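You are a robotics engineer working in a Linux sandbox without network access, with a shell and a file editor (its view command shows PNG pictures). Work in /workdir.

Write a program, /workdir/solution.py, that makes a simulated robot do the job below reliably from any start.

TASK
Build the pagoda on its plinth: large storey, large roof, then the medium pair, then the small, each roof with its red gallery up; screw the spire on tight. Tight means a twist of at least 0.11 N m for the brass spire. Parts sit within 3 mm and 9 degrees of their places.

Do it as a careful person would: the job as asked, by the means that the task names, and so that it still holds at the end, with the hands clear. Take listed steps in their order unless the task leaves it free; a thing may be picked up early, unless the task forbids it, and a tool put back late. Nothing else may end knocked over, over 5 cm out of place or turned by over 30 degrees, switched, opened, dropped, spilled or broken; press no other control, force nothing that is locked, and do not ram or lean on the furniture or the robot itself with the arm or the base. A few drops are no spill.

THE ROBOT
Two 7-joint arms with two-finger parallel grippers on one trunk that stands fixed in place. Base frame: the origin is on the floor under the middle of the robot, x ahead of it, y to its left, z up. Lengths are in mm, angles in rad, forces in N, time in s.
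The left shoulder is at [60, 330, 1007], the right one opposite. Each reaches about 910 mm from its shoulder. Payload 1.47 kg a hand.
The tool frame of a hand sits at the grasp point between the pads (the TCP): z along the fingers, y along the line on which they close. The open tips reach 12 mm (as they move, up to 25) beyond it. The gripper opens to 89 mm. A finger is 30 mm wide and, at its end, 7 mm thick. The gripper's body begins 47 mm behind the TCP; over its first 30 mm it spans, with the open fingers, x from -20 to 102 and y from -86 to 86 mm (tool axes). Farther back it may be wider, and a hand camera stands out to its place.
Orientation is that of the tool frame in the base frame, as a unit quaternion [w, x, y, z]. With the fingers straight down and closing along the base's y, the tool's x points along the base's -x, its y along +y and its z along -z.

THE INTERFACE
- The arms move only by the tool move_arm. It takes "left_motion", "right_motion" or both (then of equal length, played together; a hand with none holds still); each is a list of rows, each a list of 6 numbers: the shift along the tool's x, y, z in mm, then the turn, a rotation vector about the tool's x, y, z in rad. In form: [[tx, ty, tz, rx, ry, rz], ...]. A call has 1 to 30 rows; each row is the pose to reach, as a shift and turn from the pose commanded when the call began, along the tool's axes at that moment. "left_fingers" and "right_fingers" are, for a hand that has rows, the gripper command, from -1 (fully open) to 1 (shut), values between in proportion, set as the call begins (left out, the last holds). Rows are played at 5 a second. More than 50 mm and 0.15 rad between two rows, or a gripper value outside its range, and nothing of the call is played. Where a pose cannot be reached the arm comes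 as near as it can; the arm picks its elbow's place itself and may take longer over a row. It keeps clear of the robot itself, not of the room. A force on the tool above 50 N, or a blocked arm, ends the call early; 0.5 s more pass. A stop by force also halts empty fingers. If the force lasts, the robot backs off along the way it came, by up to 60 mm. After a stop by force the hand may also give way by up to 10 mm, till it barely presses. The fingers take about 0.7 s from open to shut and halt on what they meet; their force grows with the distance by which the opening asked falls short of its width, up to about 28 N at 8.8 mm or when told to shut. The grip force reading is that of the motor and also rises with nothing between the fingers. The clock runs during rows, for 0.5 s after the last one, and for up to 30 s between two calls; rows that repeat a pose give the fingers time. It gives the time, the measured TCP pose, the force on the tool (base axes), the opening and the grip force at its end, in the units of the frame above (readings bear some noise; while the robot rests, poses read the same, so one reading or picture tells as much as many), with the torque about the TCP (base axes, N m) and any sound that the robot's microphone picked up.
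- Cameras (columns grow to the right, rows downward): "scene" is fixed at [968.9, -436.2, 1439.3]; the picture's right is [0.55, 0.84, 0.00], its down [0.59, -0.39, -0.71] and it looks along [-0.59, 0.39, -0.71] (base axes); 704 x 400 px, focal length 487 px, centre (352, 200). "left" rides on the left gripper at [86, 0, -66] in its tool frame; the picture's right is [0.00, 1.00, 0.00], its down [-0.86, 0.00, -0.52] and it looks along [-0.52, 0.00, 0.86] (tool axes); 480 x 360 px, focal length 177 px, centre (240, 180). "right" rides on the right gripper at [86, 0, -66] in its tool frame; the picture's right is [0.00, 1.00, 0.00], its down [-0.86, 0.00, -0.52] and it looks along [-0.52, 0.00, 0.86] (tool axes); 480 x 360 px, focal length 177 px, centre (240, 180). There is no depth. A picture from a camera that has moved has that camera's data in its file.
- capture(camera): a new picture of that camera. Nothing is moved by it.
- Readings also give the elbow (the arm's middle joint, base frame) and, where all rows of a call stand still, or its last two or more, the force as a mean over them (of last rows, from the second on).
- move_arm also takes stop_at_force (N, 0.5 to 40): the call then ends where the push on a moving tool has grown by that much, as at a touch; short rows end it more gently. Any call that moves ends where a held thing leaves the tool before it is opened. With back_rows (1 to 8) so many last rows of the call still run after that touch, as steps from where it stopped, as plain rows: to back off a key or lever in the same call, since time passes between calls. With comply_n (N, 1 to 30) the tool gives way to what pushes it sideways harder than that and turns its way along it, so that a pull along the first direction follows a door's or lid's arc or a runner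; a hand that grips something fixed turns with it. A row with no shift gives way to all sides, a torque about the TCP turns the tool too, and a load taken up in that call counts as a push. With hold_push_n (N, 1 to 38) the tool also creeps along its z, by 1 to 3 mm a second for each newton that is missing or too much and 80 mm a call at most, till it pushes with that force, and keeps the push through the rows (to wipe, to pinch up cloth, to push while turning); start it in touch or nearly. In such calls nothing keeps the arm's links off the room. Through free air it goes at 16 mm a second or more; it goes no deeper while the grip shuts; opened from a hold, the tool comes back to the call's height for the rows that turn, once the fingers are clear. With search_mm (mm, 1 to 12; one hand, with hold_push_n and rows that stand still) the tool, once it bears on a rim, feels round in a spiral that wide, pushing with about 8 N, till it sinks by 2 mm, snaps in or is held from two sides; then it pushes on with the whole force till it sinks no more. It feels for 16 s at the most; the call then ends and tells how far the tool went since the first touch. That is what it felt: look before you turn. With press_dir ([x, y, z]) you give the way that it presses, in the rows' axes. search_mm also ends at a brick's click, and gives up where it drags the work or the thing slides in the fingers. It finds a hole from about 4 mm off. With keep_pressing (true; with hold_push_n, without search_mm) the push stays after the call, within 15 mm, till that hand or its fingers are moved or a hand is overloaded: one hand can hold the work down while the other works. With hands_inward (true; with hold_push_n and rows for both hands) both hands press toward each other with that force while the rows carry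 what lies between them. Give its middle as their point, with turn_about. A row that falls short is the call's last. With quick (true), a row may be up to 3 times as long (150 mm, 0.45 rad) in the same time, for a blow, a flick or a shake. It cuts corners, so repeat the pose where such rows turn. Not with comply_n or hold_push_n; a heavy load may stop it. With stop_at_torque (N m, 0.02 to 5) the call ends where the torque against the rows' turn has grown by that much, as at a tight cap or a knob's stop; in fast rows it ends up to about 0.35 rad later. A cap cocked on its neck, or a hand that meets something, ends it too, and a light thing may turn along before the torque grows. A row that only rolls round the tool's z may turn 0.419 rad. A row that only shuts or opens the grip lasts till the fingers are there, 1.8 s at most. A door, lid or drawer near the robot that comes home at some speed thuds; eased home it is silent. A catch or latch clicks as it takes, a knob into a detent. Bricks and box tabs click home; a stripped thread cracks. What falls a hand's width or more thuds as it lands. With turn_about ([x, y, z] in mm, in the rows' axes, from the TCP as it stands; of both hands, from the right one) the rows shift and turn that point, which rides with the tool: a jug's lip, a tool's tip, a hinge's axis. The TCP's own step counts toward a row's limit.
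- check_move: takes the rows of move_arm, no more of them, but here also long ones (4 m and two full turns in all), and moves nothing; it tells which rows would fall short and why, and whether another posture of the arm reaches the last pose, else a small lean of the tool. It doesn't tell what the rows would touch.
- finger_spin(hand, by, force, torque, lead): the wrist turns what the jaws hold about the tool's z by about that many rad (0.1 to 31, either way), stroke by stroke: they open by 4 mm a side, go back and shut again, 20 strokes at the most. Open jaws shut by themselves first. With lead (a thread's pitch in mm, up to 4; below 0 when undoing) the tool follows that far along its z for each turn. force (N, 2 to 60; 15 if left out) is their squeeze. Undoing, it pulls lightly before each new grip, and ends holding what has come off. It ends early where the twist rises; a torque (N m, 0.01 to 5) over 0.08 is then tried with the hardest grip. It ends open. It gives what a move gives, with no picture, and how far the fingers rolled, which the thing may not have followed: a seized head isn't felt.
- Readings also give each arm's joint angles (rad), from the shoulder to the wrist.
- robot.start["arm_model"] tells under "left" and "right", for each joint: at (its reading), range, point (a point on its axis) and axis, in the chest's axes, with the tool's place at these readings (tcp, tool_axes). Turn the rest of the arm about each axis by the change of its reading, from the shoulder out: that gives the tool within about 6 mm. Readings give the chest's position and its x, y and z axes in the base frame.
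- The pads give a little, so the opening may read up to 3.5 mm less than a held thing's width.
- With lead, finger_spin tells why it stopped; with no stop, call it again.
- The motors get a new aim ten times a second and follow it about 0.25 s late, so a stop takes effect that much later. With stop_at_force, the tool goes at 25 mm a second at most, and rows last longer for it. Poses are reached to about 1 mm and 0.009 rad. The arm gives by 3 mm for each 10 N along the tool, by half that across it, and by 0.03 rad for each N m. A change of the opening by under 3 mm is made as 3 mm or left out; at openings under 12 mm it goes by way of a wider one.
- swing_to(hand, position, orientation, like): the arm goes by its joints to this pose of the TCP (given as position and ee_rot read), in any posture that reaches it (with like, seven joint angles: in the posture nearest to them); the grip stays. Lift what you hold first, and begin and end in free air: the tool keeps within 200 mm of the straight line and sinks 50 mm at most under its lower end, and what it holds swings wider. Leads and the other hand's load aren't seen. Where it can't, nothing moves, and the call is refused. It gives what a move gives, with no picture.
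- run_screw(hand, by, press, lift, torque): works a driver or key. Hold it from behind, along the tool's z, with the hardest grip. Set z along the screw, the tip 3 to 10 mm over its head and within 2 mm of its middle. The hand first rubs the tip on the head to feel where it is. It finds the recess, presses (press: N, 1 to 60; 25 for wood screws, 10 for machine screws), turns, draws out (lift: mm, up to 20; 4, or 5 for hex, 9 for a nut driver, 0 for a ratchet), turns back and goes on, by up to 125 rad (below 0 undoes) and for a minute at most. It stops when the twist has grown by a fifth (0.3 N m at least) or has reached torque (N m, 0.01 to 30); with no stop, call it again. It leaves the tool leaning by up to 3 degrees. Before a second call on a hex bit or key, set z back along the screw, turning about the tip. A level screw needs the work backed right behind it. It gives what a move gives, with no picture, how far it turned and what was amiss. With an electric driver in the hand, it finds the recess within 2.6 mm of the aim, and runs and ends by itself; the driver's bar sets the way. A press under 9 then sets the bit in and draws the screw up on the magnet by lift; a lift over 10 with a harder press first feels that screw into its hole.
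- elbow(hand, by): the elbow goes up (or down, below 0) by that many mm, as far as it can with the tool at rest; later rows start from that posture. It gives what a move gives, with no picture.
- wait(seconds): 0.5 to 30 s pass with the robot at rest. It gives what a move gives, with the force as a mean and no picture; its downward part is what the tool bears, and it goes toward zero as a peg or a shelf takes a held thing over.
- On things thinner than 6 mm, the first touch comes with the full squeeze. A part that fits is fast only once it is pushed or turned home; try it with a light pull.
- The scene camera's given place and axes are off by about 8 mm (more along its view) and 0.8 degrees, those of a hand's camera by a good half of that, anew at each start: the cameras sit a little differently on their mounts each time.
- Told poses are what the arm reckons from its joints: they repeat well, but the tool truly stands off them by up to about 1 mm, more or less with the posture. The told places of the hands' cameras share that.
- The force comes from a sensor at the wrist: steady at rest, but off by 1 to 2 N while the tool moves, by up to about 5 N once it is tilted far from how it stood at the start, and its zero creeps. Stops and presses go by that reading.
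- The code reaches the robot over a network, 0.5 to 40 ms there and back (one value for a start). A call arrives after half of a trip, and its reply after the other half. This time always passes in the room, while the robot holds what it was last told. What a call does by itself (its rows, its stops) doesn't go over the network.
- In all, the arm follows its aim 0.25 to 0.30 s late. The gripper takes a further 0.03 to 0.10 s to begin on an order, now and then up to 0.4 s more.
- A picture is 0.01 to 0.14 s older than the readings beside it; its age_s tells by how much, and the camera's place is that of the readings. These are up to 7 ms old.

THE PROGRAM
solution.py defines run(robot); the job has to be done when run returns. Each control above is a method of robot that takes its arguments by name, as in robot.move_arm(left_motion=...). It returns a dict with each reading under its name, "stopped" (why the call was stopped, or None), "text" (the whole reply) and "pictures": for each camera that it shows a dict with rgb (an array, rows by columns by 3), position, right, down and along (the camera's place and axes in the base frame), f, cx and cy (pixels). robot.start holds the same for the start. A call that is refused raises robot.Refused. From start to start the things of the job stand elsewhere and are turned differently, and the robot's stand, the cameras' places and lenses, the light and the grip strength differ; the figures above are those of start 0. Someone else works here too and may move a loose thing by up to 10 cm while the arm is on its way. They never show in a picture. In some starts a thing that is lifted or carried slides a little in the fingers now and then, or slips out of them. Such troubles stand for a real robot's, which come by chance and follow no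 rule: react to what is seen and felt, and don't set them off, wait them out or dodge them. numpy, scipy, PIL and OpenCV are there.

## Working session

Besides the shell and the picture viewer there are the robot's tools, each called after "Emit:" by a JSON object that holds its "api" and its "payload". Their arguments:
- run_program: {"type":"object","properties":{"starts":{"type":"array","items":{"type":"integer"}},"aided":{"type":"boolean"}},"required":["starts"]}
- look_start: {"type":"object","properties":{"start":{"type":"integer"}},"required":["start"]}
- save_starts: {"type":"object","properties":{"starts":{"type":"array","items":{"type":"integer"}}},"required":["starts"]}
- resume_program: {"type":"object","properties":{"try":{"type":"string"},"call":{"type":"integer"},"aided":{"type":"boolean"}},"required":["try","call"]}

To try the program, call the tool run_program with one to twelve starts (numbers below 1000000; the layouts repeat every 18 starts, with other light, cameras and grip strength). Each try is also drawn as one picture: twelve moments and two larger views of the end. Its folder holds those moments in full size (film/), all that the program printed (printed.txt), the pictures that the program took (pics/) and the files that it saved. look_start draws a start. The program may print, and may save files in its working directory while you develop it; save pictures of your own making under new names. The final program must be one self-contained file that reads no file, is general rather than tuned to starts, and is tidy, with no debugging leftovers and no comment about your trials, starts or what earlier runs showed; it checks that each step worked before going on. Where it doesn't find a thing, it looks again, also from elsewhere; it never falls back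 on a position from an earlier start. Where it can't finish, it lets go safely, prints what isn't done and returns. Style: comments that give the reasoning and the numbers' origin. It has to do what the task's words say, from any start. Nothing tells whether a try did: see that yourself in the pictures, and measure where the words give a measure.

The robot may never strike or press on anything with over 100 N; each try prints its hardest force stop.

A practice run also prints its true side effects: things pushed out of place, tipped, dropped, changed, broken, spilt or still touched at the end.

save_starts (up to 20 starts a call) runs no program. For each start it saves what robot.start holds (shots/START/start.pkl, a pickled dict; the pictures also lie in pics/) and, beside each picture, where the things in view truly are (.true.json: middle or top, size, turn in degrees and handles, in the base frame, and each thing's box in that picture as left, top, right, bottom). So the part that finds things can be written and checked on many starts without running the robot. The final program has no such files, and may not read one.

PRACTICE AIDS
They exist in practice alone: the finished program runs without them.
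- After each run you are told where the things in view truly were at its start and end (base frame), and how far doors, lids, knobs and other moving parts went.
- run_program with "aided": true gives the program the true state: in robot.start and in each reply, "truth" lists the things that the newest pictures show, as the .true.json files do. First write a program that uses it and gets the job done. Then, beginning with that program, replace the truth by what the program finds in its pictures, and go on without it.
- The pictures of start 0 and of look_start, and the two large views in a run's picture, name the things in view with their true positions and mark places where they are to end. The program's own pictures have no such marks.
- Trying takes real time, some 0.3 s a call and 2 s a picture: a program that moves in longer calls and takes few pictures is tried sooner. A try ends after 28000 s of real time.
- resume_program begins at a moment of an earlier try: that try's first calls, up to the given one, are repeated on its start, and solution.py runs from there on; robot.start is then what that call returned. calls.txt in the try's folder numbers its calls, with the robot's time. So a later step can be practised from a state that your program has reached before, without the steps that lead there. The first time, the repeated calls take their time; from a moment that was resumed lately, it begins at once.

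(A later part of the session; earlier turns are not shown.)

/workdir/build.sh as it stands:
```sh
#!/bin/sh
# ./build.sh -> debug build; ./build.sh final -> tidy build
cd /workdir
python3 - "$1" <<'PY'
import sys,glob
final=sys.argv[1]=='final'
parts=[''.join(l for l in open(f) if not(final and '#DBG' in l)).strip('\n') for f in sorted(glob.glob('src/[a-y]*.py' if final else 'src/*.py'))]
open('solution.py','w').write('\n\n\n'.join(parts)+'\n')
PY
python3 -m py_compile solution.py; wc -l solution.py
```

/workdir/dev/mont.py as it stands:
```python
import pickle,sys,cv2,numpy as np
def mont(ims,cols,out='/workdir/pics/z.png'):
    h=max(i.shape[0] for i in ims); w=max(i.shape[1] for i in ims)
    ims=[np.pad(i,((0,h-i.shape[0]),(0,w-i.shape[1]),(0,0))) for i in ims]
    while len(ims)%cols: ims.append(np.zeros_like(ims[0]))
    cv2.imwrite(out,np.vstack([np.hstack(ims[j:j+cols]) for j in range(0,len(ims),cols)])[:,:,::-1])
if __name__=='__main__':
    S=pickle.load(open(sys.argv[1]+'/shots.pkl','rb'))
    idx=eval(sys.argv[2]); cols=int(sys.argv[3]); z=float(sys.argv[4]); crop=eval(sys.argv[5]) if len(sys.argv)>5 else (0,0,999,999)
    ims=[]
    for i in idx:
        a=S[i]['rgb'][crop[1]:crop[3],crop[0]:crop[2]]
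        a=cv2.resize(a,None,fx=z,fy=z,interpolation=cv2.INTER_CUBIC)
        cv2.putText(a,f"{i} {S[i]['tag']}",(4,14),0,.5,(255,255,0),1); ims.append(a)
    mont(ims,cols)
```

```bash
cd /workdir && cat src/c2_vision.py
```

```text
# ---- Seeing

FLAT = np.array([1, 1, 0, 0, 0, 1])  # the ways in which a thing on the table can move


def ramp(values, zero, one):
    """A soft threshold, which goes from 0 to 1 between these two values."""
    return np.clip((values - zero) / (one - zero), 0, 1)


def blur(image, pixels):
    return cv2.GaussianBlur(image, (0, 0), pixels)


def lookup(image, pixels, interpolation=cv2.INTER_LINEAR):
    """The image's values at a 2D array of pixel places; 0 outside it."""
    return cv2.remap(image, pixels.astype(np.float32), None, interpolation)


def edge_directions(rgb):
    """Cosine and sine of each edge's doubled angle: the same for both polarities, 0 in speckle."""
    smooth = blur(rgb, 0.6)
    dx, dy = (cv2.Sobel(smooth, -1, *order, scale=1 / 8) for order in ((1, 0), (0, 1)))
    power = (dx * dx + dy * dy).sum(2)
    grain = (2 + 0.06 * smooth.mean(2)) ** 2  # noise and wood grain grow with the brightness
    scale = (power + cv2.dilate(power, None)) / 2 + grain
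    return np.dstack([(dx * dx - dy * dy).sum(2) / scale, 2 * (dx * dy).sum(2) / scale])


def nudged(pose, twists):
    """Copies of a pose, each shifted and then turned about its own origin."""
    poses = np.tile(pose, (len(twists), 1, 1))
    poses[:, :3, :3] = Rotation.from_rotvec(twists[:, 3:]).as_matrix() @ pose[:3, :3]
    poses[:, :3, 3] += twists[:, :3]
    return poses


class View:
    """A picture, prepared for matching shapes. mount corrects the camera's told place."""

    def __init__(self, picture, mount, arm=None):
        self.rgb = picture["rgb"].astype(np.float32)
        self.mount, self.f = mount, picture["f"]
        self.centre = np.array([picture["cx"], picture["cy"]]) - 0.5
        self.told = frame(picture["position"], Rotation.from_matrix(np.transpose(
            [picture["right"], picture["down"], picture["along"]])).as_rotvec())
        self.hand, self.cover = np.eye(4), []  # cover: the gripper's solids, which hide things
        if arm:
            pad, tip = arm.opening / 2, tip_reach(arm.opening)
            finger = [box((-15, pad, tip - 40), (15, pad + 8, tip)),
                      box((-17, pad + 2, -60), (17, pad + 16, tip - 17)),
                      box((-20, pad + 4, -90), (20, 90, tip - 33))]
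            self.hand = arm.pose
            self.cover = [box((-36, -70, -150), (36, 70, -45)), *finger,
                          *(planes * (1, -1, 1, 1) for planes in finger)]
        # Ratios of the channels don't change with the light's strength. Redness: red paint
        # 0.55, table -0.1, brass -0.6. Warmth: grey 0.2, floor 0.45, table 0.7, brass 1.3.
        red, green, blue = np.log(blur(self.rgb, 0.7) + 8).transpose(2, 0, 1)
        redness, warmth = red - 2 * green + blue, red - blue
        painted = ramp(redness, 0.03, 0.3) * ramp(warmth, 0.15, 0.35)
        grey = ramp(warmth, 0.6, 0.35) * (1 - painted)
        self.wood = (ramp(warmth, 0.3, 0.5) * ramp(warmth, 1.1, 0.9)
                     * ramp(redness, -0.24, -0.17) * (1 - painted) * ramp(green, 3.7, 4.0))
        brass = ramp(warmth - redness, 0.95, 1.35) * ramp(redness, -0.15, -0.3)
        glint = ramp(green, 5.0, 5.3) * cv2.morphologyEx(brass, cv2.MORPH_CLOSE, np.ones((7, 7)))
        # Tiles and stone are darker than paper (5.4); stone is lighter than black plastic (3.3).
        level = blur(green, 2)
        self.paints = {RED: painted, TILE: grey * ramp(green, 5.3, 4.9), WINDOW: 1 - painted,
                       STONE: grey * ramp(level, 3.3, 3.8) * ramp(level, 5.45, 5.25),
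                       BRASS: np.maximum(brass, glint)}
        self.slopes = edge_directions(self.rgb)

    @property
    def pose(self):
        return self.told @ self.mount.pose

    def seen_from(self, thing):
        """The camera's pose in the frame that the thing's pose is given in."""
        return np.linalg.inv(self.hand) @ self.pose if thing.holder else self.pose

    def pixels(self, points):
        """Where points, given in the camera's axes, show."""
        return self.centre + self.f * points[..., :2] / np.maximum(points[..., 2:], 1)

    def values(self, image, points):
        """An image's values at a 2D array of points in the base frame."""
        return lookup(image, self.pixels(apply(np.linalg.inv(self.pose), points)))


class Sighting(Estimate):
    """A thing's shape, fitted to one picture."""

    def __init__(self, view, thing, pose, doubt, others=()):
        super().__init__(pose, doubt)
        self.view, self.thing, self.eye = view, thing, view.seen_from(thing)
        self.screens = [(view.hand, view.cover)] + [
            (view.hand @ other.pose if other.holder else other.pose, other.shape.solids)
            for other in others if other is not thing and other.pose is not None]
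        self.quality = 0.0
        self.select()

    @property
    def middle(self):
        return apply(self.pose, self.thing.height / 2 * Z)

    def select(self):
        """Keep the spots and edge points that can show at the present pose."""
        view, shape = self.view, self.thing.shape
        to_camera = np.linalg.inv(self.eye) @ self.pose
        eye = np.linalg.inv(to_camera)[:3, 3]

        def unhidden(rows):
            """Those that show, and their share of those that the thing itself doesn't hide."""
            rows = rows[~hidden(rows[:, :3], eye, shape.solids)]
            points = apply(to_camera, rows[:, :3])
            keep = (np.abs(view.pixels(points) - view.centre) < view.centre - 4).all(1)
            for pose, solids in self.screens:
                local = np.linalg.inv(pose) @ view.pose
                keep &= ~hidden(apply(local, points), local[:3, 3], solids, 0.5)
            return rows[keep], keep.sum() / max(1, len(keep))

        edges, spots = shape.edges, shape.spots
        one, two = (((eye - edges[:, :3]) * edges[:, k:k + 3]).sum(1) > 0 for k in (6, 9))
        self.edges, self.showing = unhidden(edges[np.where(edges[:, 12], one ^ two, one | two)])
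        rays = eye - spots[:, :3]
        spots = np.c_[spots, (rays * spots[:, 3:6]).sum(1) / norm(rays) ** 3]
        spots = spots[spots[:, 7] > 0]
        self.spots = unhidden(spots[RANDOM.permutation(len(spots))[:800]])[0][:250]
        return len(self.edges) > 15 and len(self.spots) > 15

    def project(self, poses, edges):
        """Pixels of edge points, and the edges' directions there, for many poses."""
        to_camera = np.linalg.inv(self.eye) @ poses
        axes = to_camera[:, :3, :3].transpose(0, 2, 1)
        points = edges[:, :3] @ axes + to_camera[:, None, :3, 3]
        pixels = self.view.pixels(points)
        along = self.view.pixels(points + 0.1 * edges[:, 3:6] @ axes) - pixels
        return pixels, along / (norm(along)[..., None] + 1e-9)

    def paint_match(self, poses):
        """The share of the thing's picture that has the right paint; small patches count more."""
        to_camera = np.linalg.inv(self.eye) @ poses
        pixels = self.view.pixels(self.spots[:, :3] @ to_camera[:, :3, :3].transpose(0, 2, 1)
                                  + to_camera[:, None, :3, 3])
        total = weights = 0
        for paint in np.unique(self.spots[:, 6]):
            mine = self.spots[:, 6] == paint
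            areas = self.spots[mine, 7] / math.sqrt(self.spots[mine, 7].sum())
            total = total + lookup(self.view.paints[int(paint)], pixels[:, mine]) @ areas
            weights += areas.sum()
        return total / weights

    def match(self, poses):
        """Score many poses by edges and paints, from about 250 points each, which is quick."""
        pixels, along = self.project(poses, self.edges[::1 + len(self.edges) // 250])
        slopes = lookup(self.view.slopes, pixels)
        u, v = along[..., 0], along[..., 1]
        agree = slopes[..., 0] * (v * v - u * u) - slopes[..., 1] * 2 * u * v
        return agree.mean(1) + 1.5 * self.paint_match(poses)

    def evidence(self):
        """How far the match beats chance, which scores 1, times the size in the picture."""
        (pixels,), _ = self.project(self.pose[None], self.edges)
        return (self.match(self.pose[None])[0] - 1) * norm(pixels.std(0))

    def search(self, spread, rounds=6, count=150, peers=()):
        """Random search that narrows down on the best tenth of each round; returns the score.

        Peers are sightings in other pictures, which the same pose has to suit as well.
        """
        covariance = np.diag(np.square(spread))
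        for _ in range(rounds):
            showing = [one for one in (self, *peers) if one.select()]
            if not showing:
                return -1
            twists = RANDOM.multivariate_normal(np.zeros(6), covariance, count)
            twists[0] = 0
            poses = nudged(self.pose, twists)
            scores = sum(one.match(poses) for one in showing)
            best = np.argsort(-scores)[:count // 10]
            away = twists[best] - twists[best[0]]
            covariance = 0.1 * covariance + 0.6 * away.T @ away / len(away)
            for one in (self, *peers):
                one.pose = poses[best[0]]
        return scores.max()

    def trace(self, reach):
        """Across each edge point, find the nearest clear step in colour, to a part of a pixel."""
        (pixels,), (along,) = self.project(self.pose[None], self.edges)
        across = along[:, ::-1] * (1, -1)
        offsets = np.arange(-reach - 1, reach + 1.1, 0.25)
        line = pixels[:, None] + offsets[:, None] * across[:, None]
        colours = sum(lookup(self.view.rgb, line + k * along[:, None], cv2.INTER_CUBIC)
                      for k in (-1, 0, 1)) / 3
        steps = norm(colours[:, 6:] - colours[:, :-6])
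        steps /= 5 + 0.1 * colours.mean((1, 2))[:, None]  # 1 is about the grain
        before, at, after, offsets = steps[:, :-2], steps[:, 1:-1], steps[:, 2:], offsets[4:-4]
        peaks = np.where((at > before) & (at >= after) & (at > 1), np.sqrt(at), 0)
        best = np.arange(len(at)), (peaks * np.exp(-(offsets / reach) ** 2)).argmax(1)
        bend = np.minimum(before[best] - 2 * at[best] + after[best], -1e-6)
        offset = offsets[best[1]] + 0.125 * (before[best] - after[best]) / bend
        found = peaks[best] > 0
        self.points, self.across = self.edges[found, :3], across[found]
        self.pixels = (pixels + offset[:, None] * across)[found]
        self.weights = ramp(at[best][found], 0.5, 3)
        return np.mean(found * np.exp(-(np.minimum(np.abs(offset), 9) / 0.7) ** 2))

    def misses(self, pose):
        """How far the traced edges lie off, and how that changes with the pose and the mount."""
        view = self.view
        eye = view.seen_from(self.thing)
        arms = self.points @ pose[:3, :3].T
        points = (arms + pose[:3, 3] - eye[:3, 3]) @ eye[:3, :3]
        misses = ((view.pixels(points) - self.pixels) * self.across).sum(1)
        depth = np.maximum(points[:, 2:], 1)
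        pull = view.f / depth * np.c_[self.across, -(self.across * points[:, :2] / depth).sum(1)]
        on_thing = pull @ eye[:3, :3].T
        return (misses, np.c_[on_thing, np.cross(arms, on_thing)],
                -np.c_[pull, np.cross(points, pull)])

    def lies_at(self, pose):
        """One picture tells a place to 4 mm across the line of sight, to 14 along it."""
        ray, off = (pose - self.eye)[:3, 3], (self.pose - pose)[:3, 3]
        return norm(np.cross(ray, off)) < 4 * norm(ray) and norm(off) < 14

    def miss(self, pose):
        """By how many pixels the pose typically misses the traced edges."""
        return np.median(np.abs(self.misses(pose)[0]))

    def refine(self):
        """Settle the pose on the traced edges and judge the fit, from 0 to 1."""
        covariance = self.covariance
        for reach in (2.5, 1.5):
            if not self.select():
                return self
            self.trace(reach)
            adjust([(self, self)], soft=reach / 3)
            self.covariance = covariance
        self.support, self.colour = self.trace(1.5), self.paint_match(self.pose[None])[0]
        self.quality = self.support * self.colour
        return self


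def adjust(pairs, mounts=(), soft=0.5):
    """Robust least squares: move the estimates of (sighting, estimate) pairs, and the mounts.

    Neighbouring edge points err alike, so a sighting counts as 30 points good to 0.3 pixels.
    """
    estimates = list(dict.fromkeys([estimate for _, estimate in pairs] + list(mounts)))
    slots = {estimate: slice(6 * k, 6 * k + 6) for k, estimate in enumerate(estimates)}
    prior = np.linalg.inv(block_diag(*(estimate.covariance for estimate in estimates)))
    moved = np.zeros(len(prior))
    for width in soft * np.array([8, 4, 2, 1, 1, 1] if len(pairs) > 1 else [2, 1, 1]):
        normal, slope = prior.copy(), prior @ moved
        for sighting, estimate in pairs:
            misses, by_pose, by_mount = sighting.misses(estimate.pose)
            rows = np.zeros((len(misses), len(prior)))
            rows[:, slots[estimate]] = by_pose
            if sighting.view.mount in slots:
                rows[:, slots[sighting.view.mount]] = by_mount
            weights = sighting.weights / (1 + (misses / width) ** 2)
            weights *= 30 / max(30, len(misses)) / 0.3 ** 2
            normal += rows.T * weights @ rows
            slope += rows.T * weights @ misses
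        step = -np.linalg.solve(normal, slope)
        moved += step
        for estimate, slot in slots.items():
            estimate.pose = nudged(estimate.pose, step[None, slot])[0]
    covariance = np.linalg.inv(normal)
    for estimate, slot in slots.items():
        estimate.covariance = covariance[slot, slot]


def sight(view, thing, others, spread=None):
    """Fit the thing near the pose where it is believed to be; if that is poor, farther out."""
    doubt = np.sqrt(np.diag(thing.covariance))
    spread = doubt if spread is None else np.array(spread)
    sightings = []
    for scale in (0.5, 1, 1, 2, 2):
        sighting = Sighting(view, thing, thing.pose, np.maximum(doubt, spread), others)
        sighting.search(scale * spread)
        sightings.append(sighting.refine())
        if len(sightings) > 1 and max(one.quality for one in sightings) > 0.6:
            break
    return max(sightings, key=lambda one: one.quality)


def table_grid(region, height):
    """Points 3 mm apart between the region's two corners, at a height over the table."""
    x, y = np.meshgrid(*(np.arange(low, high, 3.0) for low, high in np.transpose(region)))
    return np.dstack([x, y, np.full_like(x, TABLE_Z + height)])


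def align(view, others):
    """Shift a camera's mount till it shows the red faces where the other views do."""
    grid = table_grid([(150, -500), (850, 550)], 25)  # the arms' reach, at the parts' height
    own, *rest = (blur(one.values(one.paints[RED], grid), 2) for one in (view, *others))
    overlap = cv2.matchTemplate(sum(rest), own[20:-20, 20:-20], cv2.TM_CCORR)
    shift = 3.0 * (np.array(cv2.minMaxLoc(overlap)[3]) - 20)
    view.mount.pose = shifted(view.mount.pose, np.r_[shift, 0] @ view.told[:3, :3])


def find_corner(views):
    """The table's front right corner: two long edges begin there in all views, and so does wood."""
    def mean(image, x, y):
        """The mean over so many cells ahead of each cell or, below 0, behind it."""
        return cv2.blur(image, (abs(x), abs(y)), anchor=(max(0, -x - 1), max(0, -y - 1)),
                        borderType=cv2.BORDER_CONSTANT)

    grid, onsets = table_grid([(150, -600), (900, 400)], 0), []
    for view in views:
        inside = cv2.erode(view.values(np.ones_like(view.wood), grid), np.ones((7, 7)))
        along_y = edge_directions(view.values(view.rgb, grid))[..., 0] * inside
        front = cv2.dilate(cv2.blur(along_y, (1, 9)), np.ones((1, 5)))  # views differ by 2 cells
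        side = cv2.dilate(cv2.blur(-along_y, (9, 1)), np.ones((5, 1)))
        wood = view.values(view.wood + view.paints[RED], grid)
        onsets.append([mean(front, 1, 100) - mean(front, 1, -100),
                       mean(side, 80, 1) - mean(side, -80, 1),
                       2 * mean(wood, 30, 30) - mean(wood, -30, 30) - mean(wood, 30, -30)])
    score = blur(np.cbrt(np.sum(onsets, 0).clip(0).prod(0)), 1.5)
    find_corner.score = score  #DBG
    return grid.reshape(-1, 3)[score.argmax(), :2]


def blobs(view, paint, height, region):
    """Middles of the patches of a paint that lie within a region of the table."""
    grid = table_grid(region, height)
    plan = view.values(view.paints[paint], grid)
    size = 3 if paint in (RED, BRASS) else 8  # in cells, about a quarter of a patch's width
    patch = blur(plan, size) - 0.7 * blur(plan, 2 * size)
    peaks = (patch == cv2.dilate(patch, np.ones((2 * size + 5,) * 2))) & (patch > 0.08)
    return grid[peaks][np.argsort(-patch[peaks])][:14] * (1, 1, 0)


def candidates(view, thing, region, screens):
    """Fit the thing to every patch that it may be."""
    found = []
    for rest in thing.rests[:None if thing.tumbled else 1]:
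        paint = TILE if thing.paint == RED and rest[2, 2] < -0.5 else thing.paint
        square = thing.paint != BRASS and abs(rest[2, 2]) > 0.99
        height = max(22, thing.height - 10) if paint == RED else 12
        for place in blobs(view, paint, height, region):
            best, score = None, 0.9
            for yaw in np.arange(0, 90 if square else 360, 45) * DEG:
                sighting = Sighting(view, thing, frame(place, yaw * Z) @ rest,
                                    (5, 5, 1, 0.01, 0.01, 0.2), screens)
                value = sighting.search(FLAT * (7, 7, 0, 0, 0, 0.25), 2, 100)
                if value > score:
                    best, score = sighting, value
            if best:
                best.search(FLAT * (3, 3, 0, 0, 0, 0.12), 3, 100)
                found.append(best.refine())
    return [sighting for sighting in found if sighting.showing > 0.6 and sighting.quality > 0.2]


def assign(fits, things, least):
    """Give each thing its best fit, if its fits' squared qualities add up to the least.

    Fits at the same place add up over the views, and each place goes to one thing only.
    """
    places, votes, best = [], {}, {}
    for fit in fits:
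        middle = fit.middle[:2]
        if not places or norm(places - middle).min() > 35:  # no two middles lie that close
            places.append(middle)
        key = things.index(fit.thing), norm(places - middle).argmin()
        seen = votes.setdefault(key, {})
        seen[fit.view] = max(seen.get(fit.view, 0), fit.quality)
        best[key] = max(best.get(key, fit), fit,  # a hand's camera is nearer
                        key=lambda one: one.quality + 0.3 * bool(one.view.cover))
    table = np.zeros((len(things), len(places)))
    for key, seen in votes.items():
        table[key] = sum(quality ** 2 for quality in seen.values())
    assign.table = table  #DBG
    return {things[key[0]]: best[key] for key in zip(*linear_sum_assignment(-table))
            if table[key] > least}


def locate(views, fits, others):
    """The pose that suits all views, for a thing that may have landed on something else.

    Each fit takes it to lie on the table, so it may truly be up to 30 mm up the line of sight.
    """
    spread, results = (6, 6, 6, 0.15, 0.15, 0.15), []
    for fit, rise in itertools.product(fits, (4, 22)):
        ray = fit.eye[:3, 3] - fit.middle
        pose = shifted(fit.pose, ray * rise / ray[2])
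        first, *rest = (Sighting(view, fit.thing, pose, spread, others) for view in views)
        first.search(spread, 4, peers=rest)
        first.search(np.divide(spread, 3), 4, peers=rest)
        results.append((sum(one.evidence() for one in (first, *rest) if one.select()), first.pose))
    locate.results = results  #DBG
    return max(results, key=lambda result: result[0])[1]
```

```bash
cd /workdir && ls runs | tail -15; ls runs/041_start116; grep -n "" runs/041_start116/log.txt | sed -n '1,200p' | awk -F: '{ $1=""; print }' | grep -E "^ +(1[4-7][0-9]) " | cut -c1-260; sed -n 155,172p runs/041_start116/calls.txt | cut -c1-400; cat dev/t3.py | head -60; cat dev/t19.py
```

```text
040_start78
040_start86
041_start108
041_start109
041_start110
041_start111
041_start112
041_start113
041_start114
041_start115
041_start116
041_start117
041_start121
041_start122
042_start116
calls.txt
film
film.png
log.txt
notes.pkl
pics
printed.txt
solution.py
states.pkl
swings.pkl
 142  253   saw medium roof [0.79] res [0.16] moved [ 0.2  0.4 -0.1] [-0.1  0.1  0.1]
 142  253   saw medium roof [0.79] res [0.16] moved [ 0.2  0.4 -0. ] [-0.2  0.   0.1]
 142  253   saw plinth [0.71 0.69] res [0.27 0.27] moved [ 0.4 -0.7  0.1] [-0. -0.  1.]
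 145  261    lower 157 -> 156.2 [ 0.2  0.1 -0.1]
 146  264    lower 110 -> 110.7 [ 0.6  0.2 -0.3]
 147  266    lower 102 -> 104.8 [0.5 0.2 0.7]
 151  270   on post? medium roof 0.75/0.9 [ 0.  0. -0.] Y 0.75/0.9 [ 0. -0. -0.] Y
 151  270 small storey
 151  270   state 151
 151  270   plan left 1 0.11 [-0.13 -0.85 -0.34  2.36 -0.26  1.61 -1.76] 0.0
 154  282   plan right 151 1.82 [-1.06 -0.22  1.32  1.97  0.06  1.38 -0.83] 0.36
 159  301   saw small storey [0.78] res [0.26] moved [-0.9  0.6  0.1] [ 0.  -0.  -1.8]
 161  302   saw small storey [0.71] res [0.24] moved [-0.3  0.  -0.1] [-0.1  0.1 -0. ]
 163  306   grip 35.9 27.7
 165  309      > move_arm the right forearm leant on something, up to 21 N | stops so far  1 | stopped in row 7 (right hand)  the arm was blocked (forearm on something outside); the commanded pose is now the measured one
 165  309   give up 35.9 185 40
 166  311      > move_arm stops so far  1
 167  311      > move_arm stops so far  1
 168  315      > move_arm stops so far  1
 169  316      > move_arm stops so far  1
 170  317      > move_arm stops so far  1
 170  317 TROUBLE a move was stopped in row 7 (right hand)  the arm was blocked (forearm on something outside); the commanded pose is now the measured one
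 171  318      > move_arm stops so far  1
 172  322      > move_arm stops so far  1
 172  322   plan right 49 0.32 [ 0.52  0.28  0.03  1.51 -0.01  1.36 -0.85] 0.28
 173  324      > swing_to stops so far  1
 174  325      > swing_to stops so far  1
 175  326      > swing_to stops so far  1
 176  327      > move_arm stops so far  1
 178  330      > move_arm stops so far  1
155 296.6 s swing_to
156 297.9 s swing_to
157 299.3 s swing_to
158 300.9 s move_arm
159 300.9 s capture
160 302.1 s move_arm
161 302.1 s capture
162 304.1 s move_arm
163 305.5 s move_arm
164 306.6 s move_arm
165 309.3 s move_arm
166 310.6 s move_arm
167 311.4 s move_arm
168 315.1 s move_arm
169 316.2 s move_arm
170 317.1 s move_arm
171 318.1 s move_arm
172 321.8 s move_arm
import sys; sys.path.insert(0,'/workdir/dev')
import data; from data import *
CORN=[(426,-380),(480,-335),(428,-385),(378,-285),(478,-285),(378,-185),(278,-335),(378,-335),(378,-285),(478,-335),(328,-335),(478,-235),(378,-185),(478,-235),(428,-185),(378,-235),(378,-185),(378,-235)]
class Fake:
    class Refused(Exception): pass
    def __init__(s,st): s.start=st
    def swing_to(s,hand,position,orientation,like): return {'stopped':None,hand+'_position':position,hand+'_ee_rot':orientation,hand+'_joint angles':like}
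def setup(n):
    s,T=start(n); rd=dict(s); r=Fake(s); arms=[Arm(r,h,rd) for h in('left','right')]; things=make_things()
    for t in things:
        q=T[tname(t)]; t.pose=turn((q['yaw']-90)*DEG*Z)@t.rests[0]; t.pose[:2,3]+=q['centre'][:2]-t.middle[:2]
    pl=Planner(arms); pl.room=furniture(np.array(CORN[n%18])+(0,7)); return arms,things,pl
if __name__=='__main__':
  last=[]
  data.log=lambda *a: last.append(a)
  for n in eval(sys.argv[1]):
    arms,(B,*parts),pl=setup(n); out=[]; t0=time.time(); import types; bn=types.SimpleNamespace(pagoda=B,corner=np.array(CORN[n%18]))
    pl.park(arms[1]); out.append('park %d %.1f'%(last[-1][2]//6*20,last[-1][3]))
    for i,p in enumerate(parts):
        pl.loose=[q.bounds for q in parts[i+1:]]; pl.pagoda=[(B.pose,[5,5,185])]+[(B.pose,[q.width/2,q.width/2,22+sum(k.height for k in parts[:j])-(12 if q.grip<q.width and j else 0)]) for j,q in enumerate([B]+parts[:i])]
        W=list(ways_to_post(p,bn))
        try:
            arm,c=pl.begin([w[2] for w in W],np.array([w[1] for w in W]),p.grip+SPARE,10); out.append('%s%s %3.0f %.1f'%(arm.side[0].upper(),'H' if c%6==5 else ' ',min(W[c][2][5][:2,3]-bn.corner),last[-1][3]))
        except NoWay: out.append('NONE   ')
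        if i<6: B.height+=p.height
    p.pose=B.pose@frame(178*Z); pl.pagoda.append(p.bounds); W=list(ways_to_spire(p,bn))
    try:
        arm,c=pl.begin([w[2] for w in W],[w[1] for w in W],LOOSE_GRIP,1); out.append('%s%-2d %.1f'%(arm.side[0].upper(),c,last[-1][3]))
    except NoWay: out.append('NONE   ')
    print('%2d'%n,' | '.join(out),'%.0fs'%(time.time()-t0),flush=True)
import sys; sys.path.insert(0,'/workdir/dev')
import data; from data import *
from t3 import *
arms,things,pl=setup(6); ims=[]
def dr(p,a,q,m):
    c,r=a.spheres(np.array(q)[None],52)
    v=View(p,Estimate(frame(m),MOUNT_DOUBT)); z=1.3
    im=cv2.resize(p['rgb'],None,fx=z,fy=z,interpolation=cv2.INTER_CUBIC); im=(255*(im/255.)**.8).astype(np.uint8)
    L=apply(np.linalg.inv(v.pose),c[0])
    for u,l,rr in list(zip(v.pixels(L),L,r))[20:]:
        if l[2]>50: cv2.circle(im,tuple((u*z).astype(int).tolist()),int(z*v.f*rr/l[2]),(0,255,0),1)
    ims.append(im); return c,r
for s,P in pickle.load(open('runs/037_start78/st.pkl','rb'))[1:]: c,r=dr(P['left'],arms[1],s['right_joint angles'],[4.8,3.3,9.3])
print(gaps(c,r,furniture(np.array([279,-327])))[0,24:])
for s,P in pickle.load(open('runs/038_start0/st.pkl','rb'))[1:]: dr(P['right'],arms[0],s['left_joint angles'],[0,0,0])
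for a in arms: print(a.axes, a.zero)
cv2.imwrite('pics/z.png',np.vstack([np.hstack(ims[:3]),np.hstack(ims[3:])])[...,::-1])
```

```bash
cd /workdir && grep -E "^ ?(1[5-9][0-9]|2[0-9][0-9]) " runs/041_start117/log.txt | cut -c1-260 | head -70; sed -n 180,195p runs/041_start117/calls.txt | cut -c1-400; cat dev/t20.py
```

```text
151  268   on post? medium roof 0.60/0.9 [ 1. -0. -0.] Y 0.62/1.0 [2. 0. 1.] Y
151  268 small storey
151  268   state 151
151  268   plan right 154 2.4 [ 0.75  0.34 -0.71  1.57  0.07  1.46 -0.79] 0.0
155  280   saw small storey [0.79] res [0.23] moved [-2.1  1.  -0. ] [ 0.1 -0.   0.3]
157  281   saw small storey [0.72] res [0.26] moved [-0.4  0.  -0.6] [-0.   0.   0.1]
159  284   grip 35.9 27.6
161  291      > move_arm stopped in row 24 (right hand): the held thing left the tool; the commanded pose is now the measured one
161  291   give up 0.0 112 41
162  292 TROUBLE a move was stopped in row 24 (right hand): the held thing left the tool; the commanded pose is now the measured one
164  296   plan right 22 0.74 [ 1.05  0.61 -0.93  1.25  0.48  1.51  1.93] 0.0
172  304   saw plinth [0.55 0.57 0.55 0.49] res [0.43 0.46 0.66 0.56] moved [ 2.   0.  -0.3] [-0.  -0.2 -0.1]
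172  304   on post? small storey 0.37/0.9 [-5. -7. -3.] n 0.23/1.0 [  5. -15.  -5.] n 0.76/0.8 [-3. -1. -1.] Y 0.35/0.9 [10. -8. -6.] n
172  304   find small storey [1.31 0.32](array([ 637., -170.]), np.float64(0.0)) small roof [1.13 0.  ](array([544., -83.]), np.float64(1.0)) spire [0.09 0.08]MISSING
172  304   saw small storey [0.76 0.75 0.81 0.66] res [0.48 0.3  0.62 0.31] moved [ 0.6 -0.2  0.3] [ 2.1 -0.1 -0.5]
172  304   fallen True [ 637. -169.  779.] [178.  90.  88.] [44.36 44.16 43.13 42.9  42.68 40.09  3.37  2.44  1.92 -3.48 -4.28 -4.69 -4.75 -7.24]
172  304   plan right 4 0.11 [ 0.2  -0.97 -0.5   2.34 -0.41  1.69 -0.51] 0.31
175  320 RELAY
176  320   spots [[531.0, 24.0], [600.0, 9.0], [576.0, 78.0]]
176  320   plan right 4 0.12 [ 0.13 -0.94 -0.47  2.35 -0.38  1.67 -0.55] 0.0
177  329   plan right 844 3.48 [-0.23 -0.09  0.52  2.26  0.42  0.54 -1.48] 0.42
182  346   saw small storey [0.62] res [0.32] moved [-0.6 -0.3  0.8] [ 0.1 -0.  -0.3]
184  348   saw small storey [0.63] res [0.27] moved [-0.4  0.   1.1] [-0.1 -0.1 -0.4]
186  352   grip 35.9 27.6
187  353   give up 35.9 86 34
192  360 TROUBLE a pose is out of reach
194  365   plan right 22 0.84 [ 0.78  0.49 -0.48  1.26  0.22  1.45  2.06] 0.0
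204  378   saw plinth [0.56 0.56 0.56 0.48] res [0.36 0.47 0.47 0.46] moved [ 0.2 -0.   0.2] [-0.1 -0.3  0. ]
204  378   on post? small storey 0.33/0.8 [-4. -4. -9.] n 0.23/0.5 [-12.  -3. -20.] n 0.80/0.8 [-3. -1. -1.] Y 0.29/0.9 [ 7. -6.  0.] n
204  378   find small storey [1.76 0.28](array([ 640., -166.]), np.float64(0.0)) small roof [1.13 0.  ](array([544., -83.]), np.float64(1.0)) spire [0.1  0.07]MISSING
204  378   saw small storey [0.84 0.7  0.78 0.66] res [0.48 0.35 0.43 0.33] moved [ 0.8 -0.1  0.8] [ 2.9 -0.4  0.1]
204  378   fallen True [ 640. -166.  779.] [177.  90.  87.] [42.   41.99 41.98 41.89 41.88 41.73 41.65 41.55  4.85  2.49  2.33  1.17 -1.8  -2.11 -2.38 -4.06]
204  378   plan right 3 0.09 [-0.26 -0.82 -0.27  2.36 -0.19  1.58  0.25] 0.38
207  393 RELAY
208  393   spots [[555.0, 24.0], [627.0, 18.0], [501.0, 69.0]]
208  393   plan right 4 0.18 [ 0.19 -0.96 -0.5   2.34 -0.4   1.69 -0.51] 0.09
209  401 TROUBLE no arm has a clear way
210  412   plan right 15 1.4 [ 0.95  0.58 -0.85  1.25  0.42  1.49  2.69] 0.34
221  426   saw plinth [0.48 0.5  0.56 0.49] res [0.45 0.43 0.39 0.42] moved [-0.6  0.4  0.2] [ 0.  -0.1  0.2]
221  426   on post? small storey 0.26/1.0 [-10.  -7.  -5.] n 0.22/1.0 [ -7. -18. -16.] n 0.42/0.9 [-6. -7. -4.] n 0.32/0.9 [ 18. -14. -12.] n
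221  426   find small storey [1.74 0.23](array([ 641., -166.]), np.float64(0.0)) small roof [1.16 0.  ](array([544., -83.]), np.float64(1.0)) spire [0.37 0.09]MISSING
221  426   saw small storey [0.7  0.68 0.87 0.65] res [0.35 0.44 0.42 0.28] moved [-0.1  0.  -0. ] [ 1.1 -0.7  0.8]
221  426   fallen True [ 640. -166.  778.] [179.  91.  89.] [41.47 41.43 41.38 41.34 41.2  41.04 41.01 40.93 40.48 39.61  6.17  5.55  4.7   4.52  3.68  3.39]
221  426   plan right 2 0.6 [ 0.01 -0.89 -0.41  2.35 -0.32  1.64  1.46] 0.26
224  443 RELAY
225  443   spots [[558.0, 24.0], [630.0, 18.0], [501.0, 66.0]]
225  443   plan right 0 0.39 [ 0.13 -0.94 -0.47  2.35 -0.38  1.67 -2.64] 0.0
228  457 TROUBLE no arm has a clear way
229  469   plan right 50 1.06 [-0.32  0.22  0.8   1.66 -0.16  1.33 -0.89] 0.0
239  480   saw plinth [0.56 0.51 0.59 0.5 ] res [0.33 0.4  0.37 0.31] moved [0.2 0.4 0.9] [-0.1 -0.1  0.2]
239  480   on post? small storey 0.20/0.5 [ -4.   3. -19.] n 0.30/0.7 [-14.   6. -17.] n 0.21/0.9 [-9.  1. -6.] n 0.34/0.8 [  9.  -6. -14.] n
239  480   find small storey [1.05 0.29](array([ 640., -165.]), np.float64(0.0)) small roof [1.22 0.05](array([545., -84.]), np.float64(1.0)) spire [0.29 0.  ]MISSING
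239  480   saw small storey [0.53 0.44 0.53 0.61] res [0.44 0.39 0.35 0.17] moved [ 0.2 -0.1  1.3] [ 0.8 -0.4  0.2]
239  480   fallen True [ 640. -166.  779.] [179.  90.  91.] [20.92 20.86 20.82 20.8  20.74 20.03 18.33 18.2   7.24  6.98  5.5   0.91 -0.58 -2.23 -2.99 -3.54]
239  480   plan right 0 0.46 [ 0.28 -1.01 -0.53  2.34 -0.45  1.73 -2.54] 0.0
243  497 RELAY
244  497   spots [[540.0, 24.0], [609.0, 9.0], [585.0, 78.0]]
244  497   plan right 0 0.13 [ 0.1  -0.93 -0.46  2.35 -0.36  1.66 -2.66] 0.0
245  505 TROUBLE no arm has a clear way
246  516   plan right 43 1.01 [ 0.96  0.19 -0.57  1.66  0.11  1.32 -0.24] 0.37
256  529   saw plinth [0.56 0.54 0.54 0.5 ] res [0.32 0.38 0.44 0.3 ] moved [0.  0.2 0.8] [-0.  -0.  -0.4]
256  529   on post? small storey 0.48/1.0 [-7.  7.  0.] n 0.11/0.9 [11.  1.  2.] n 0.36/1.0 [-17.   5.  -2.] n 0.29/0.9 [ 1. -4. -7.] n
256  529   find small storey [0.58 0.11](array([ 639., -166.]), np.float64(0.0)) small roof [1.24 0.  ](array([544., -83.]), np.float64(1.0)) spire [0.06 0.05]MISSING
256  529   saw small storey [0.72 0.7  0.45 0.64] res [0.24 0.39 0.46 0.62] moved [-0.5 -0.6  1.4] [-3.   1.8  0.5]
256  529   fallen True [ 643. -168.  780.] [166. 102.  97.] [ 18.21  17.92  17.91  16.02   8.9    8.16   5.12   3.34  -4.07  -5.42  -5.98 -17.65]
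256  529 RELAY
257  529   spots [[531.0, 24.0], [600.0, 9.0], [576.0, 78.0]]
257  529   plan right 1 0.56 [-0.95 -0.8   0.15  2.37  0.11  1.56  1.95] 0.29
260  550 TROUBLE no arm has a clear way
180 345.0 s swing_to
181 346.4 s move_arm
182 346.4 s capture
183 347.7 s move_arm
184 347.7 s capture
185 349.8 s move_arm
186 351.5 s move_arm
187 352.6 s move_arm
188 353.6 s move_arm
189 354.6 s move_arm
190 358.2 s move_arm
191 359.4 s move_arm
192 360.3 s move_arm
193 361.3 s move_arm
194 365.1 s move_arm
195 367.7 s swing_to
"""fallen parts close round the pagoda: which have a way (direct, or by relay)?"""
import sys; sys.path.insert(0,'/workdir/dev')
import data; from data import *
from t3 import *
import types
data.log=lambda *a: None
def scene(n,i):
    arms,(B,*parts),pl=setup(n); bn=types.SimpleNamespace(pagoda=B,corner=np.array(CORN[n])+(0,7),things=[B]+parts[i:])
    for a,q in zip(arms,([0.19,-0.97,-0.5,2.34,-0.41,1.69,2.63],[0.49,-0.79,-0.09,2.37,-0.06,1.56,-2.02] if n==6 else [0,-0.97,-0.3,2.34,-0.3,1.69,2.63])): a.swing(np.array(q))
    tiers=[(10,185),(88,22)]
    for q in parts[:i]: tiers+=[(q.width,B.height+4),(q.grip,B.height+q.height)]; B.height+=q.height
    pl.loose=[q.bounds for q in parts[i+1:]]; pl.pagoda=[(B.pose,(w/2,w/2,t)) for w,t in tiers]
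    return arms,pl,bn,parts[i]
def spots(p,bn):
    B=bn.pagoda; P=table_grid([bn.corner+p.width/2+10,bn.corner+(265-p.width/2,800)],0).reshape(-1,3)[:,:2]
    for q in bn.things:
        if q is not p: P=P[norm(P-q.middle[:2])>.7*(p.width+q.width)+35]
    S=[]
    while len(S)<3: S.append(P[norm(P-(B.middle[0]-120,B.middle[1]/2)).argmin()].tolist()); P=P[norm(P-S[-1])>70]
    return S
def best(arms,pl,W,op,pf=99):
    if not W: return None
    for a in sorted(arms,key=lambda a:norm(a.shoulder-W[0][2][1][:3,3])):
        o=pl.options(a,[w[2] for w in W],np.array([w[1] for w in W]),op,pf)
        if o: return o[0][0],W[o[0][2]]
def case(k):
    rng=np.random.default_rng(k); n=k%18; i=int(rng.integers(7)); arms,pl,bn,p=scene(n,i); B=bn.pagoda
    while 1:
        a=rng.uniform(0,6.283); r=rng.uniform(70,190); xy=B.middle[:2]+r*np.array([np.cos(a),np.sin(a)])
        p.pose=frame([*xy,0],rng.uniform(0,6.3)*Z)@p.rests[int(p.kind=='storey' and rng.random()<.25)]
        E=apply(p.pose,p.shape.edges[:,:3])
        if gaps(E,0,pl.loose+pl.pagoda+[(frame([*(bn.corner+(330,370)),774]),(55,78,14))]).min()>1 and min(xy-bn.corner)>10: break
    return n,arms,pl,bn,p,r,a
if __name__=='__main__':
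  for k in eval(sys.argv[1]):
    n,arms,pl,bn,p,r,a=case(k); t0=time.time(); op=min(88.7,p.span(np.eye(4))+SPARE); head='%3d L%-2d %-13s %s r%3.0f a%4.0f x%3.0f'%(k,n,p.name,'side' if p.overturned else '    ',r,math.remainder(a,6.283)/DEG,p.middle[0])
    o=best(arms,pl,list(ways_to_post(p,bn)),op,10); res='post %.1f'%o[0] if o else None
    if not o:
        o=best(arms,pl,list(ways_to_spots(p,bn,spots(p,bn))),op); res='NONE'
        if o:
            p.pose=o[1][2][-1]@np.linalg.inv(o[1][0]); o2=best(arms,pl,list(ways_to_post(p,bn)),op,10); res='relay %.1f '%o[0]+('post' if o2 else 'STUCK')
    print(head,res,'%.0fs'%(time.time()-t0),flush=True)
```

```bash
cd /workdir && cat runs/042_start116/printed.txt | cut -c1-1500; cat runs/042_start116/solution.py; cat dev/data.py; cat dev/resume.py; cat dev/sub.py
```

```text
{'right_position': [518.8, -191.8, 837.9], 'right_ee_rot': [0.03, 0.949, 0.297, -0.105], 'right_contact_force': [-0.8, -0.8, -0.5], 'right_torque': [0.11, -0.09, 0.01], 'right_width': 35.9, 'right_grip_force': 27.5, 'right_joint angles': [-0.496, 0.536, 0.922, 1.927, -0.504, 1.161, 0.065], 'right_elbow': [235.0, -376.9, 1242.9], "right joints allow a turn about the tool's z of": [3.142, -3.491]}
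def run(robot):
    s = robot.start
    print({k: s[k] for k in s if k.startswith('right')})
import pickle,json,numpy as np
def start(n):
    s=pickle.load(open(f'/workdir/shots/{n}/start.pkl','rb'))
    T={t['name']:t for c in('scene','left','right') for t in (lambda j:j if isinstance(j,list) else j['things'])(json.load(open(f'/workdir/shots/{n}/pics/000_{c}.true.json')))}
    return s,T
import glob,time,cv2,sys
from mont import mont
np.set_printoptions(precision=2,suppress=True,linewidth=200)
for _f in sorted(glob.glob('/workdir/src/*.py')): exec(compile(open(_f).read(),_f,'exec'))
def tname(t): return {'plinth':'pagoda plinth','spire':'brass spire'}.get(t.name) or t.name.replace(' ',' pagoda ')
def draw(view,sights,z=3,crop=None):
    im=cv2.resize(view.rgb.astype(np.uint8),None,fx=z,fy=z,interpolation=cv2.INTER_CUBIC); al=[]
    for s in sights:
        px=s.project(s.pose[None],s.edges)[0][0]; al.append(px)
        for u in px: cv2.circle(im,tuple(np.round((u+.5)*z-.5).astype(int).tolist()),1,(0,255,0),-1)
        if len(px): cv2.putText(im,'%s %.2f'%(s.thing.name[:9],s.quality),tuple((px.min(0)*z).astype(int).tolist()),0,.5,(0,255,255),1)
    if crop:
        c=np.concatenate(al+[view.centre[None]*1.0] if not sum(map(len,al)) else al); c=((c.min(0)+c.max(0))/2*z).astype(int); c=np.clip(c-crop//2,0,np.array(im.shape[1::-1])-crop); im=im[c[1]:c[1]+crop,c[0]:c[0]+crop]
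    return im
class FA:
    def __init__(s,st,h):
        q=st[h+'_ee_rot']; s.pose=frame(st[h+'_position'],Rotation.from_quat(q[1:]+q[:1]).as_rotvec()); s.opening=st[h+'_width']
def mkview(S,mounts): return View(S,mounts[S['cam']],FA(S['st'],S['cam']) if S['cam']!='scene' else None)
def place(t,T):
    q=T[tname(t)]; t.pose=turn((q['yaw']-90)*DEG*Z)@t.rests[0]; t.pose[:2,3]+=q['centre'][:2]-t.middle[:2]; t.set(t.pose,(5,5,.7,.004,.004,.1)); t.holder=None
def review(n,mount=None):
    r=n['view']; t=r['told']
    v=View(dict(rgb=r['rgb'],f=r['f'],cx=r['centre'][0]+.5,cy=r['centre'][1]+.5,position=t[:3,3],right=t[:3,0],down=t[:3,1],along=t[:3,2]),mount or Estimate(n['mount'],MOUNT_DOUBT))
    v.hand,v.cover=r['hand'],r['cover']; return v
_W={}
def world(n):
    h=n['height']
    if h not in _W:
        th=make_things()
        for t in th[1:7]:
            if th[0].height<h: th[0].shape.add(t.shape,th[0].height); th[0].height+=t.height
        _W[h]=th
    import copy
    D={t.name:copy.copy(t) for t in _W[h]}; o=[]
    for name,p,held in n['others']: D[name].pose=p; D[name].holder=held or None; o.append(D[name])
    return D[n['name']],o
def resight(n,mount=None,refine=True):
    v=review(n,mount); t,o=world(n); t.set(n['prior'],IN_HAND if n['held'] else ON_TABLE)
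    g=Sighting(v,t,n['pose'],(3,3,3,.02,.02,.05),o); g.quality=n['quality']
    return g.refine() if refine else g
"""python3 dev/resume.py RUN:CALL ... -> debug solution.py that continues from these states"""
import sys,pickle,base64,os
os.system('/workdir/build.sh')
S=[]
for a in sys.argv[1:]:
    r,c=a.split(':'); st=pickle.load(open(f'/workdir/runs/{r}/states.pkl','rb')); c=max(st) if c=='last' else int(c); S.append(st[c]); print(r,c)
s=open('/workdir/solution.py').read().replace('RESUME = None','RESUME = %r'%base64.b64encode(pickle.dumps(S)).decode())
open('/workdir/solution.py','w').write(s)
def sub(p,*pairs):
    p='/workdir/src/'+p; s=open(p).read()
    for a,b in pairs:
        assert s.count(a)==1,(s.count(a),a)
        s=s.replace(a,b)
    open(p,'w').write(s)
def cut(p,a,b,new):
    p='/workdir/src/'+p; s=open(p).read(); i=s.index(a); j=s.index(b,i+1) if b else len(s)
    open(p,'w').write(s[:i]+new+s[j:])
```

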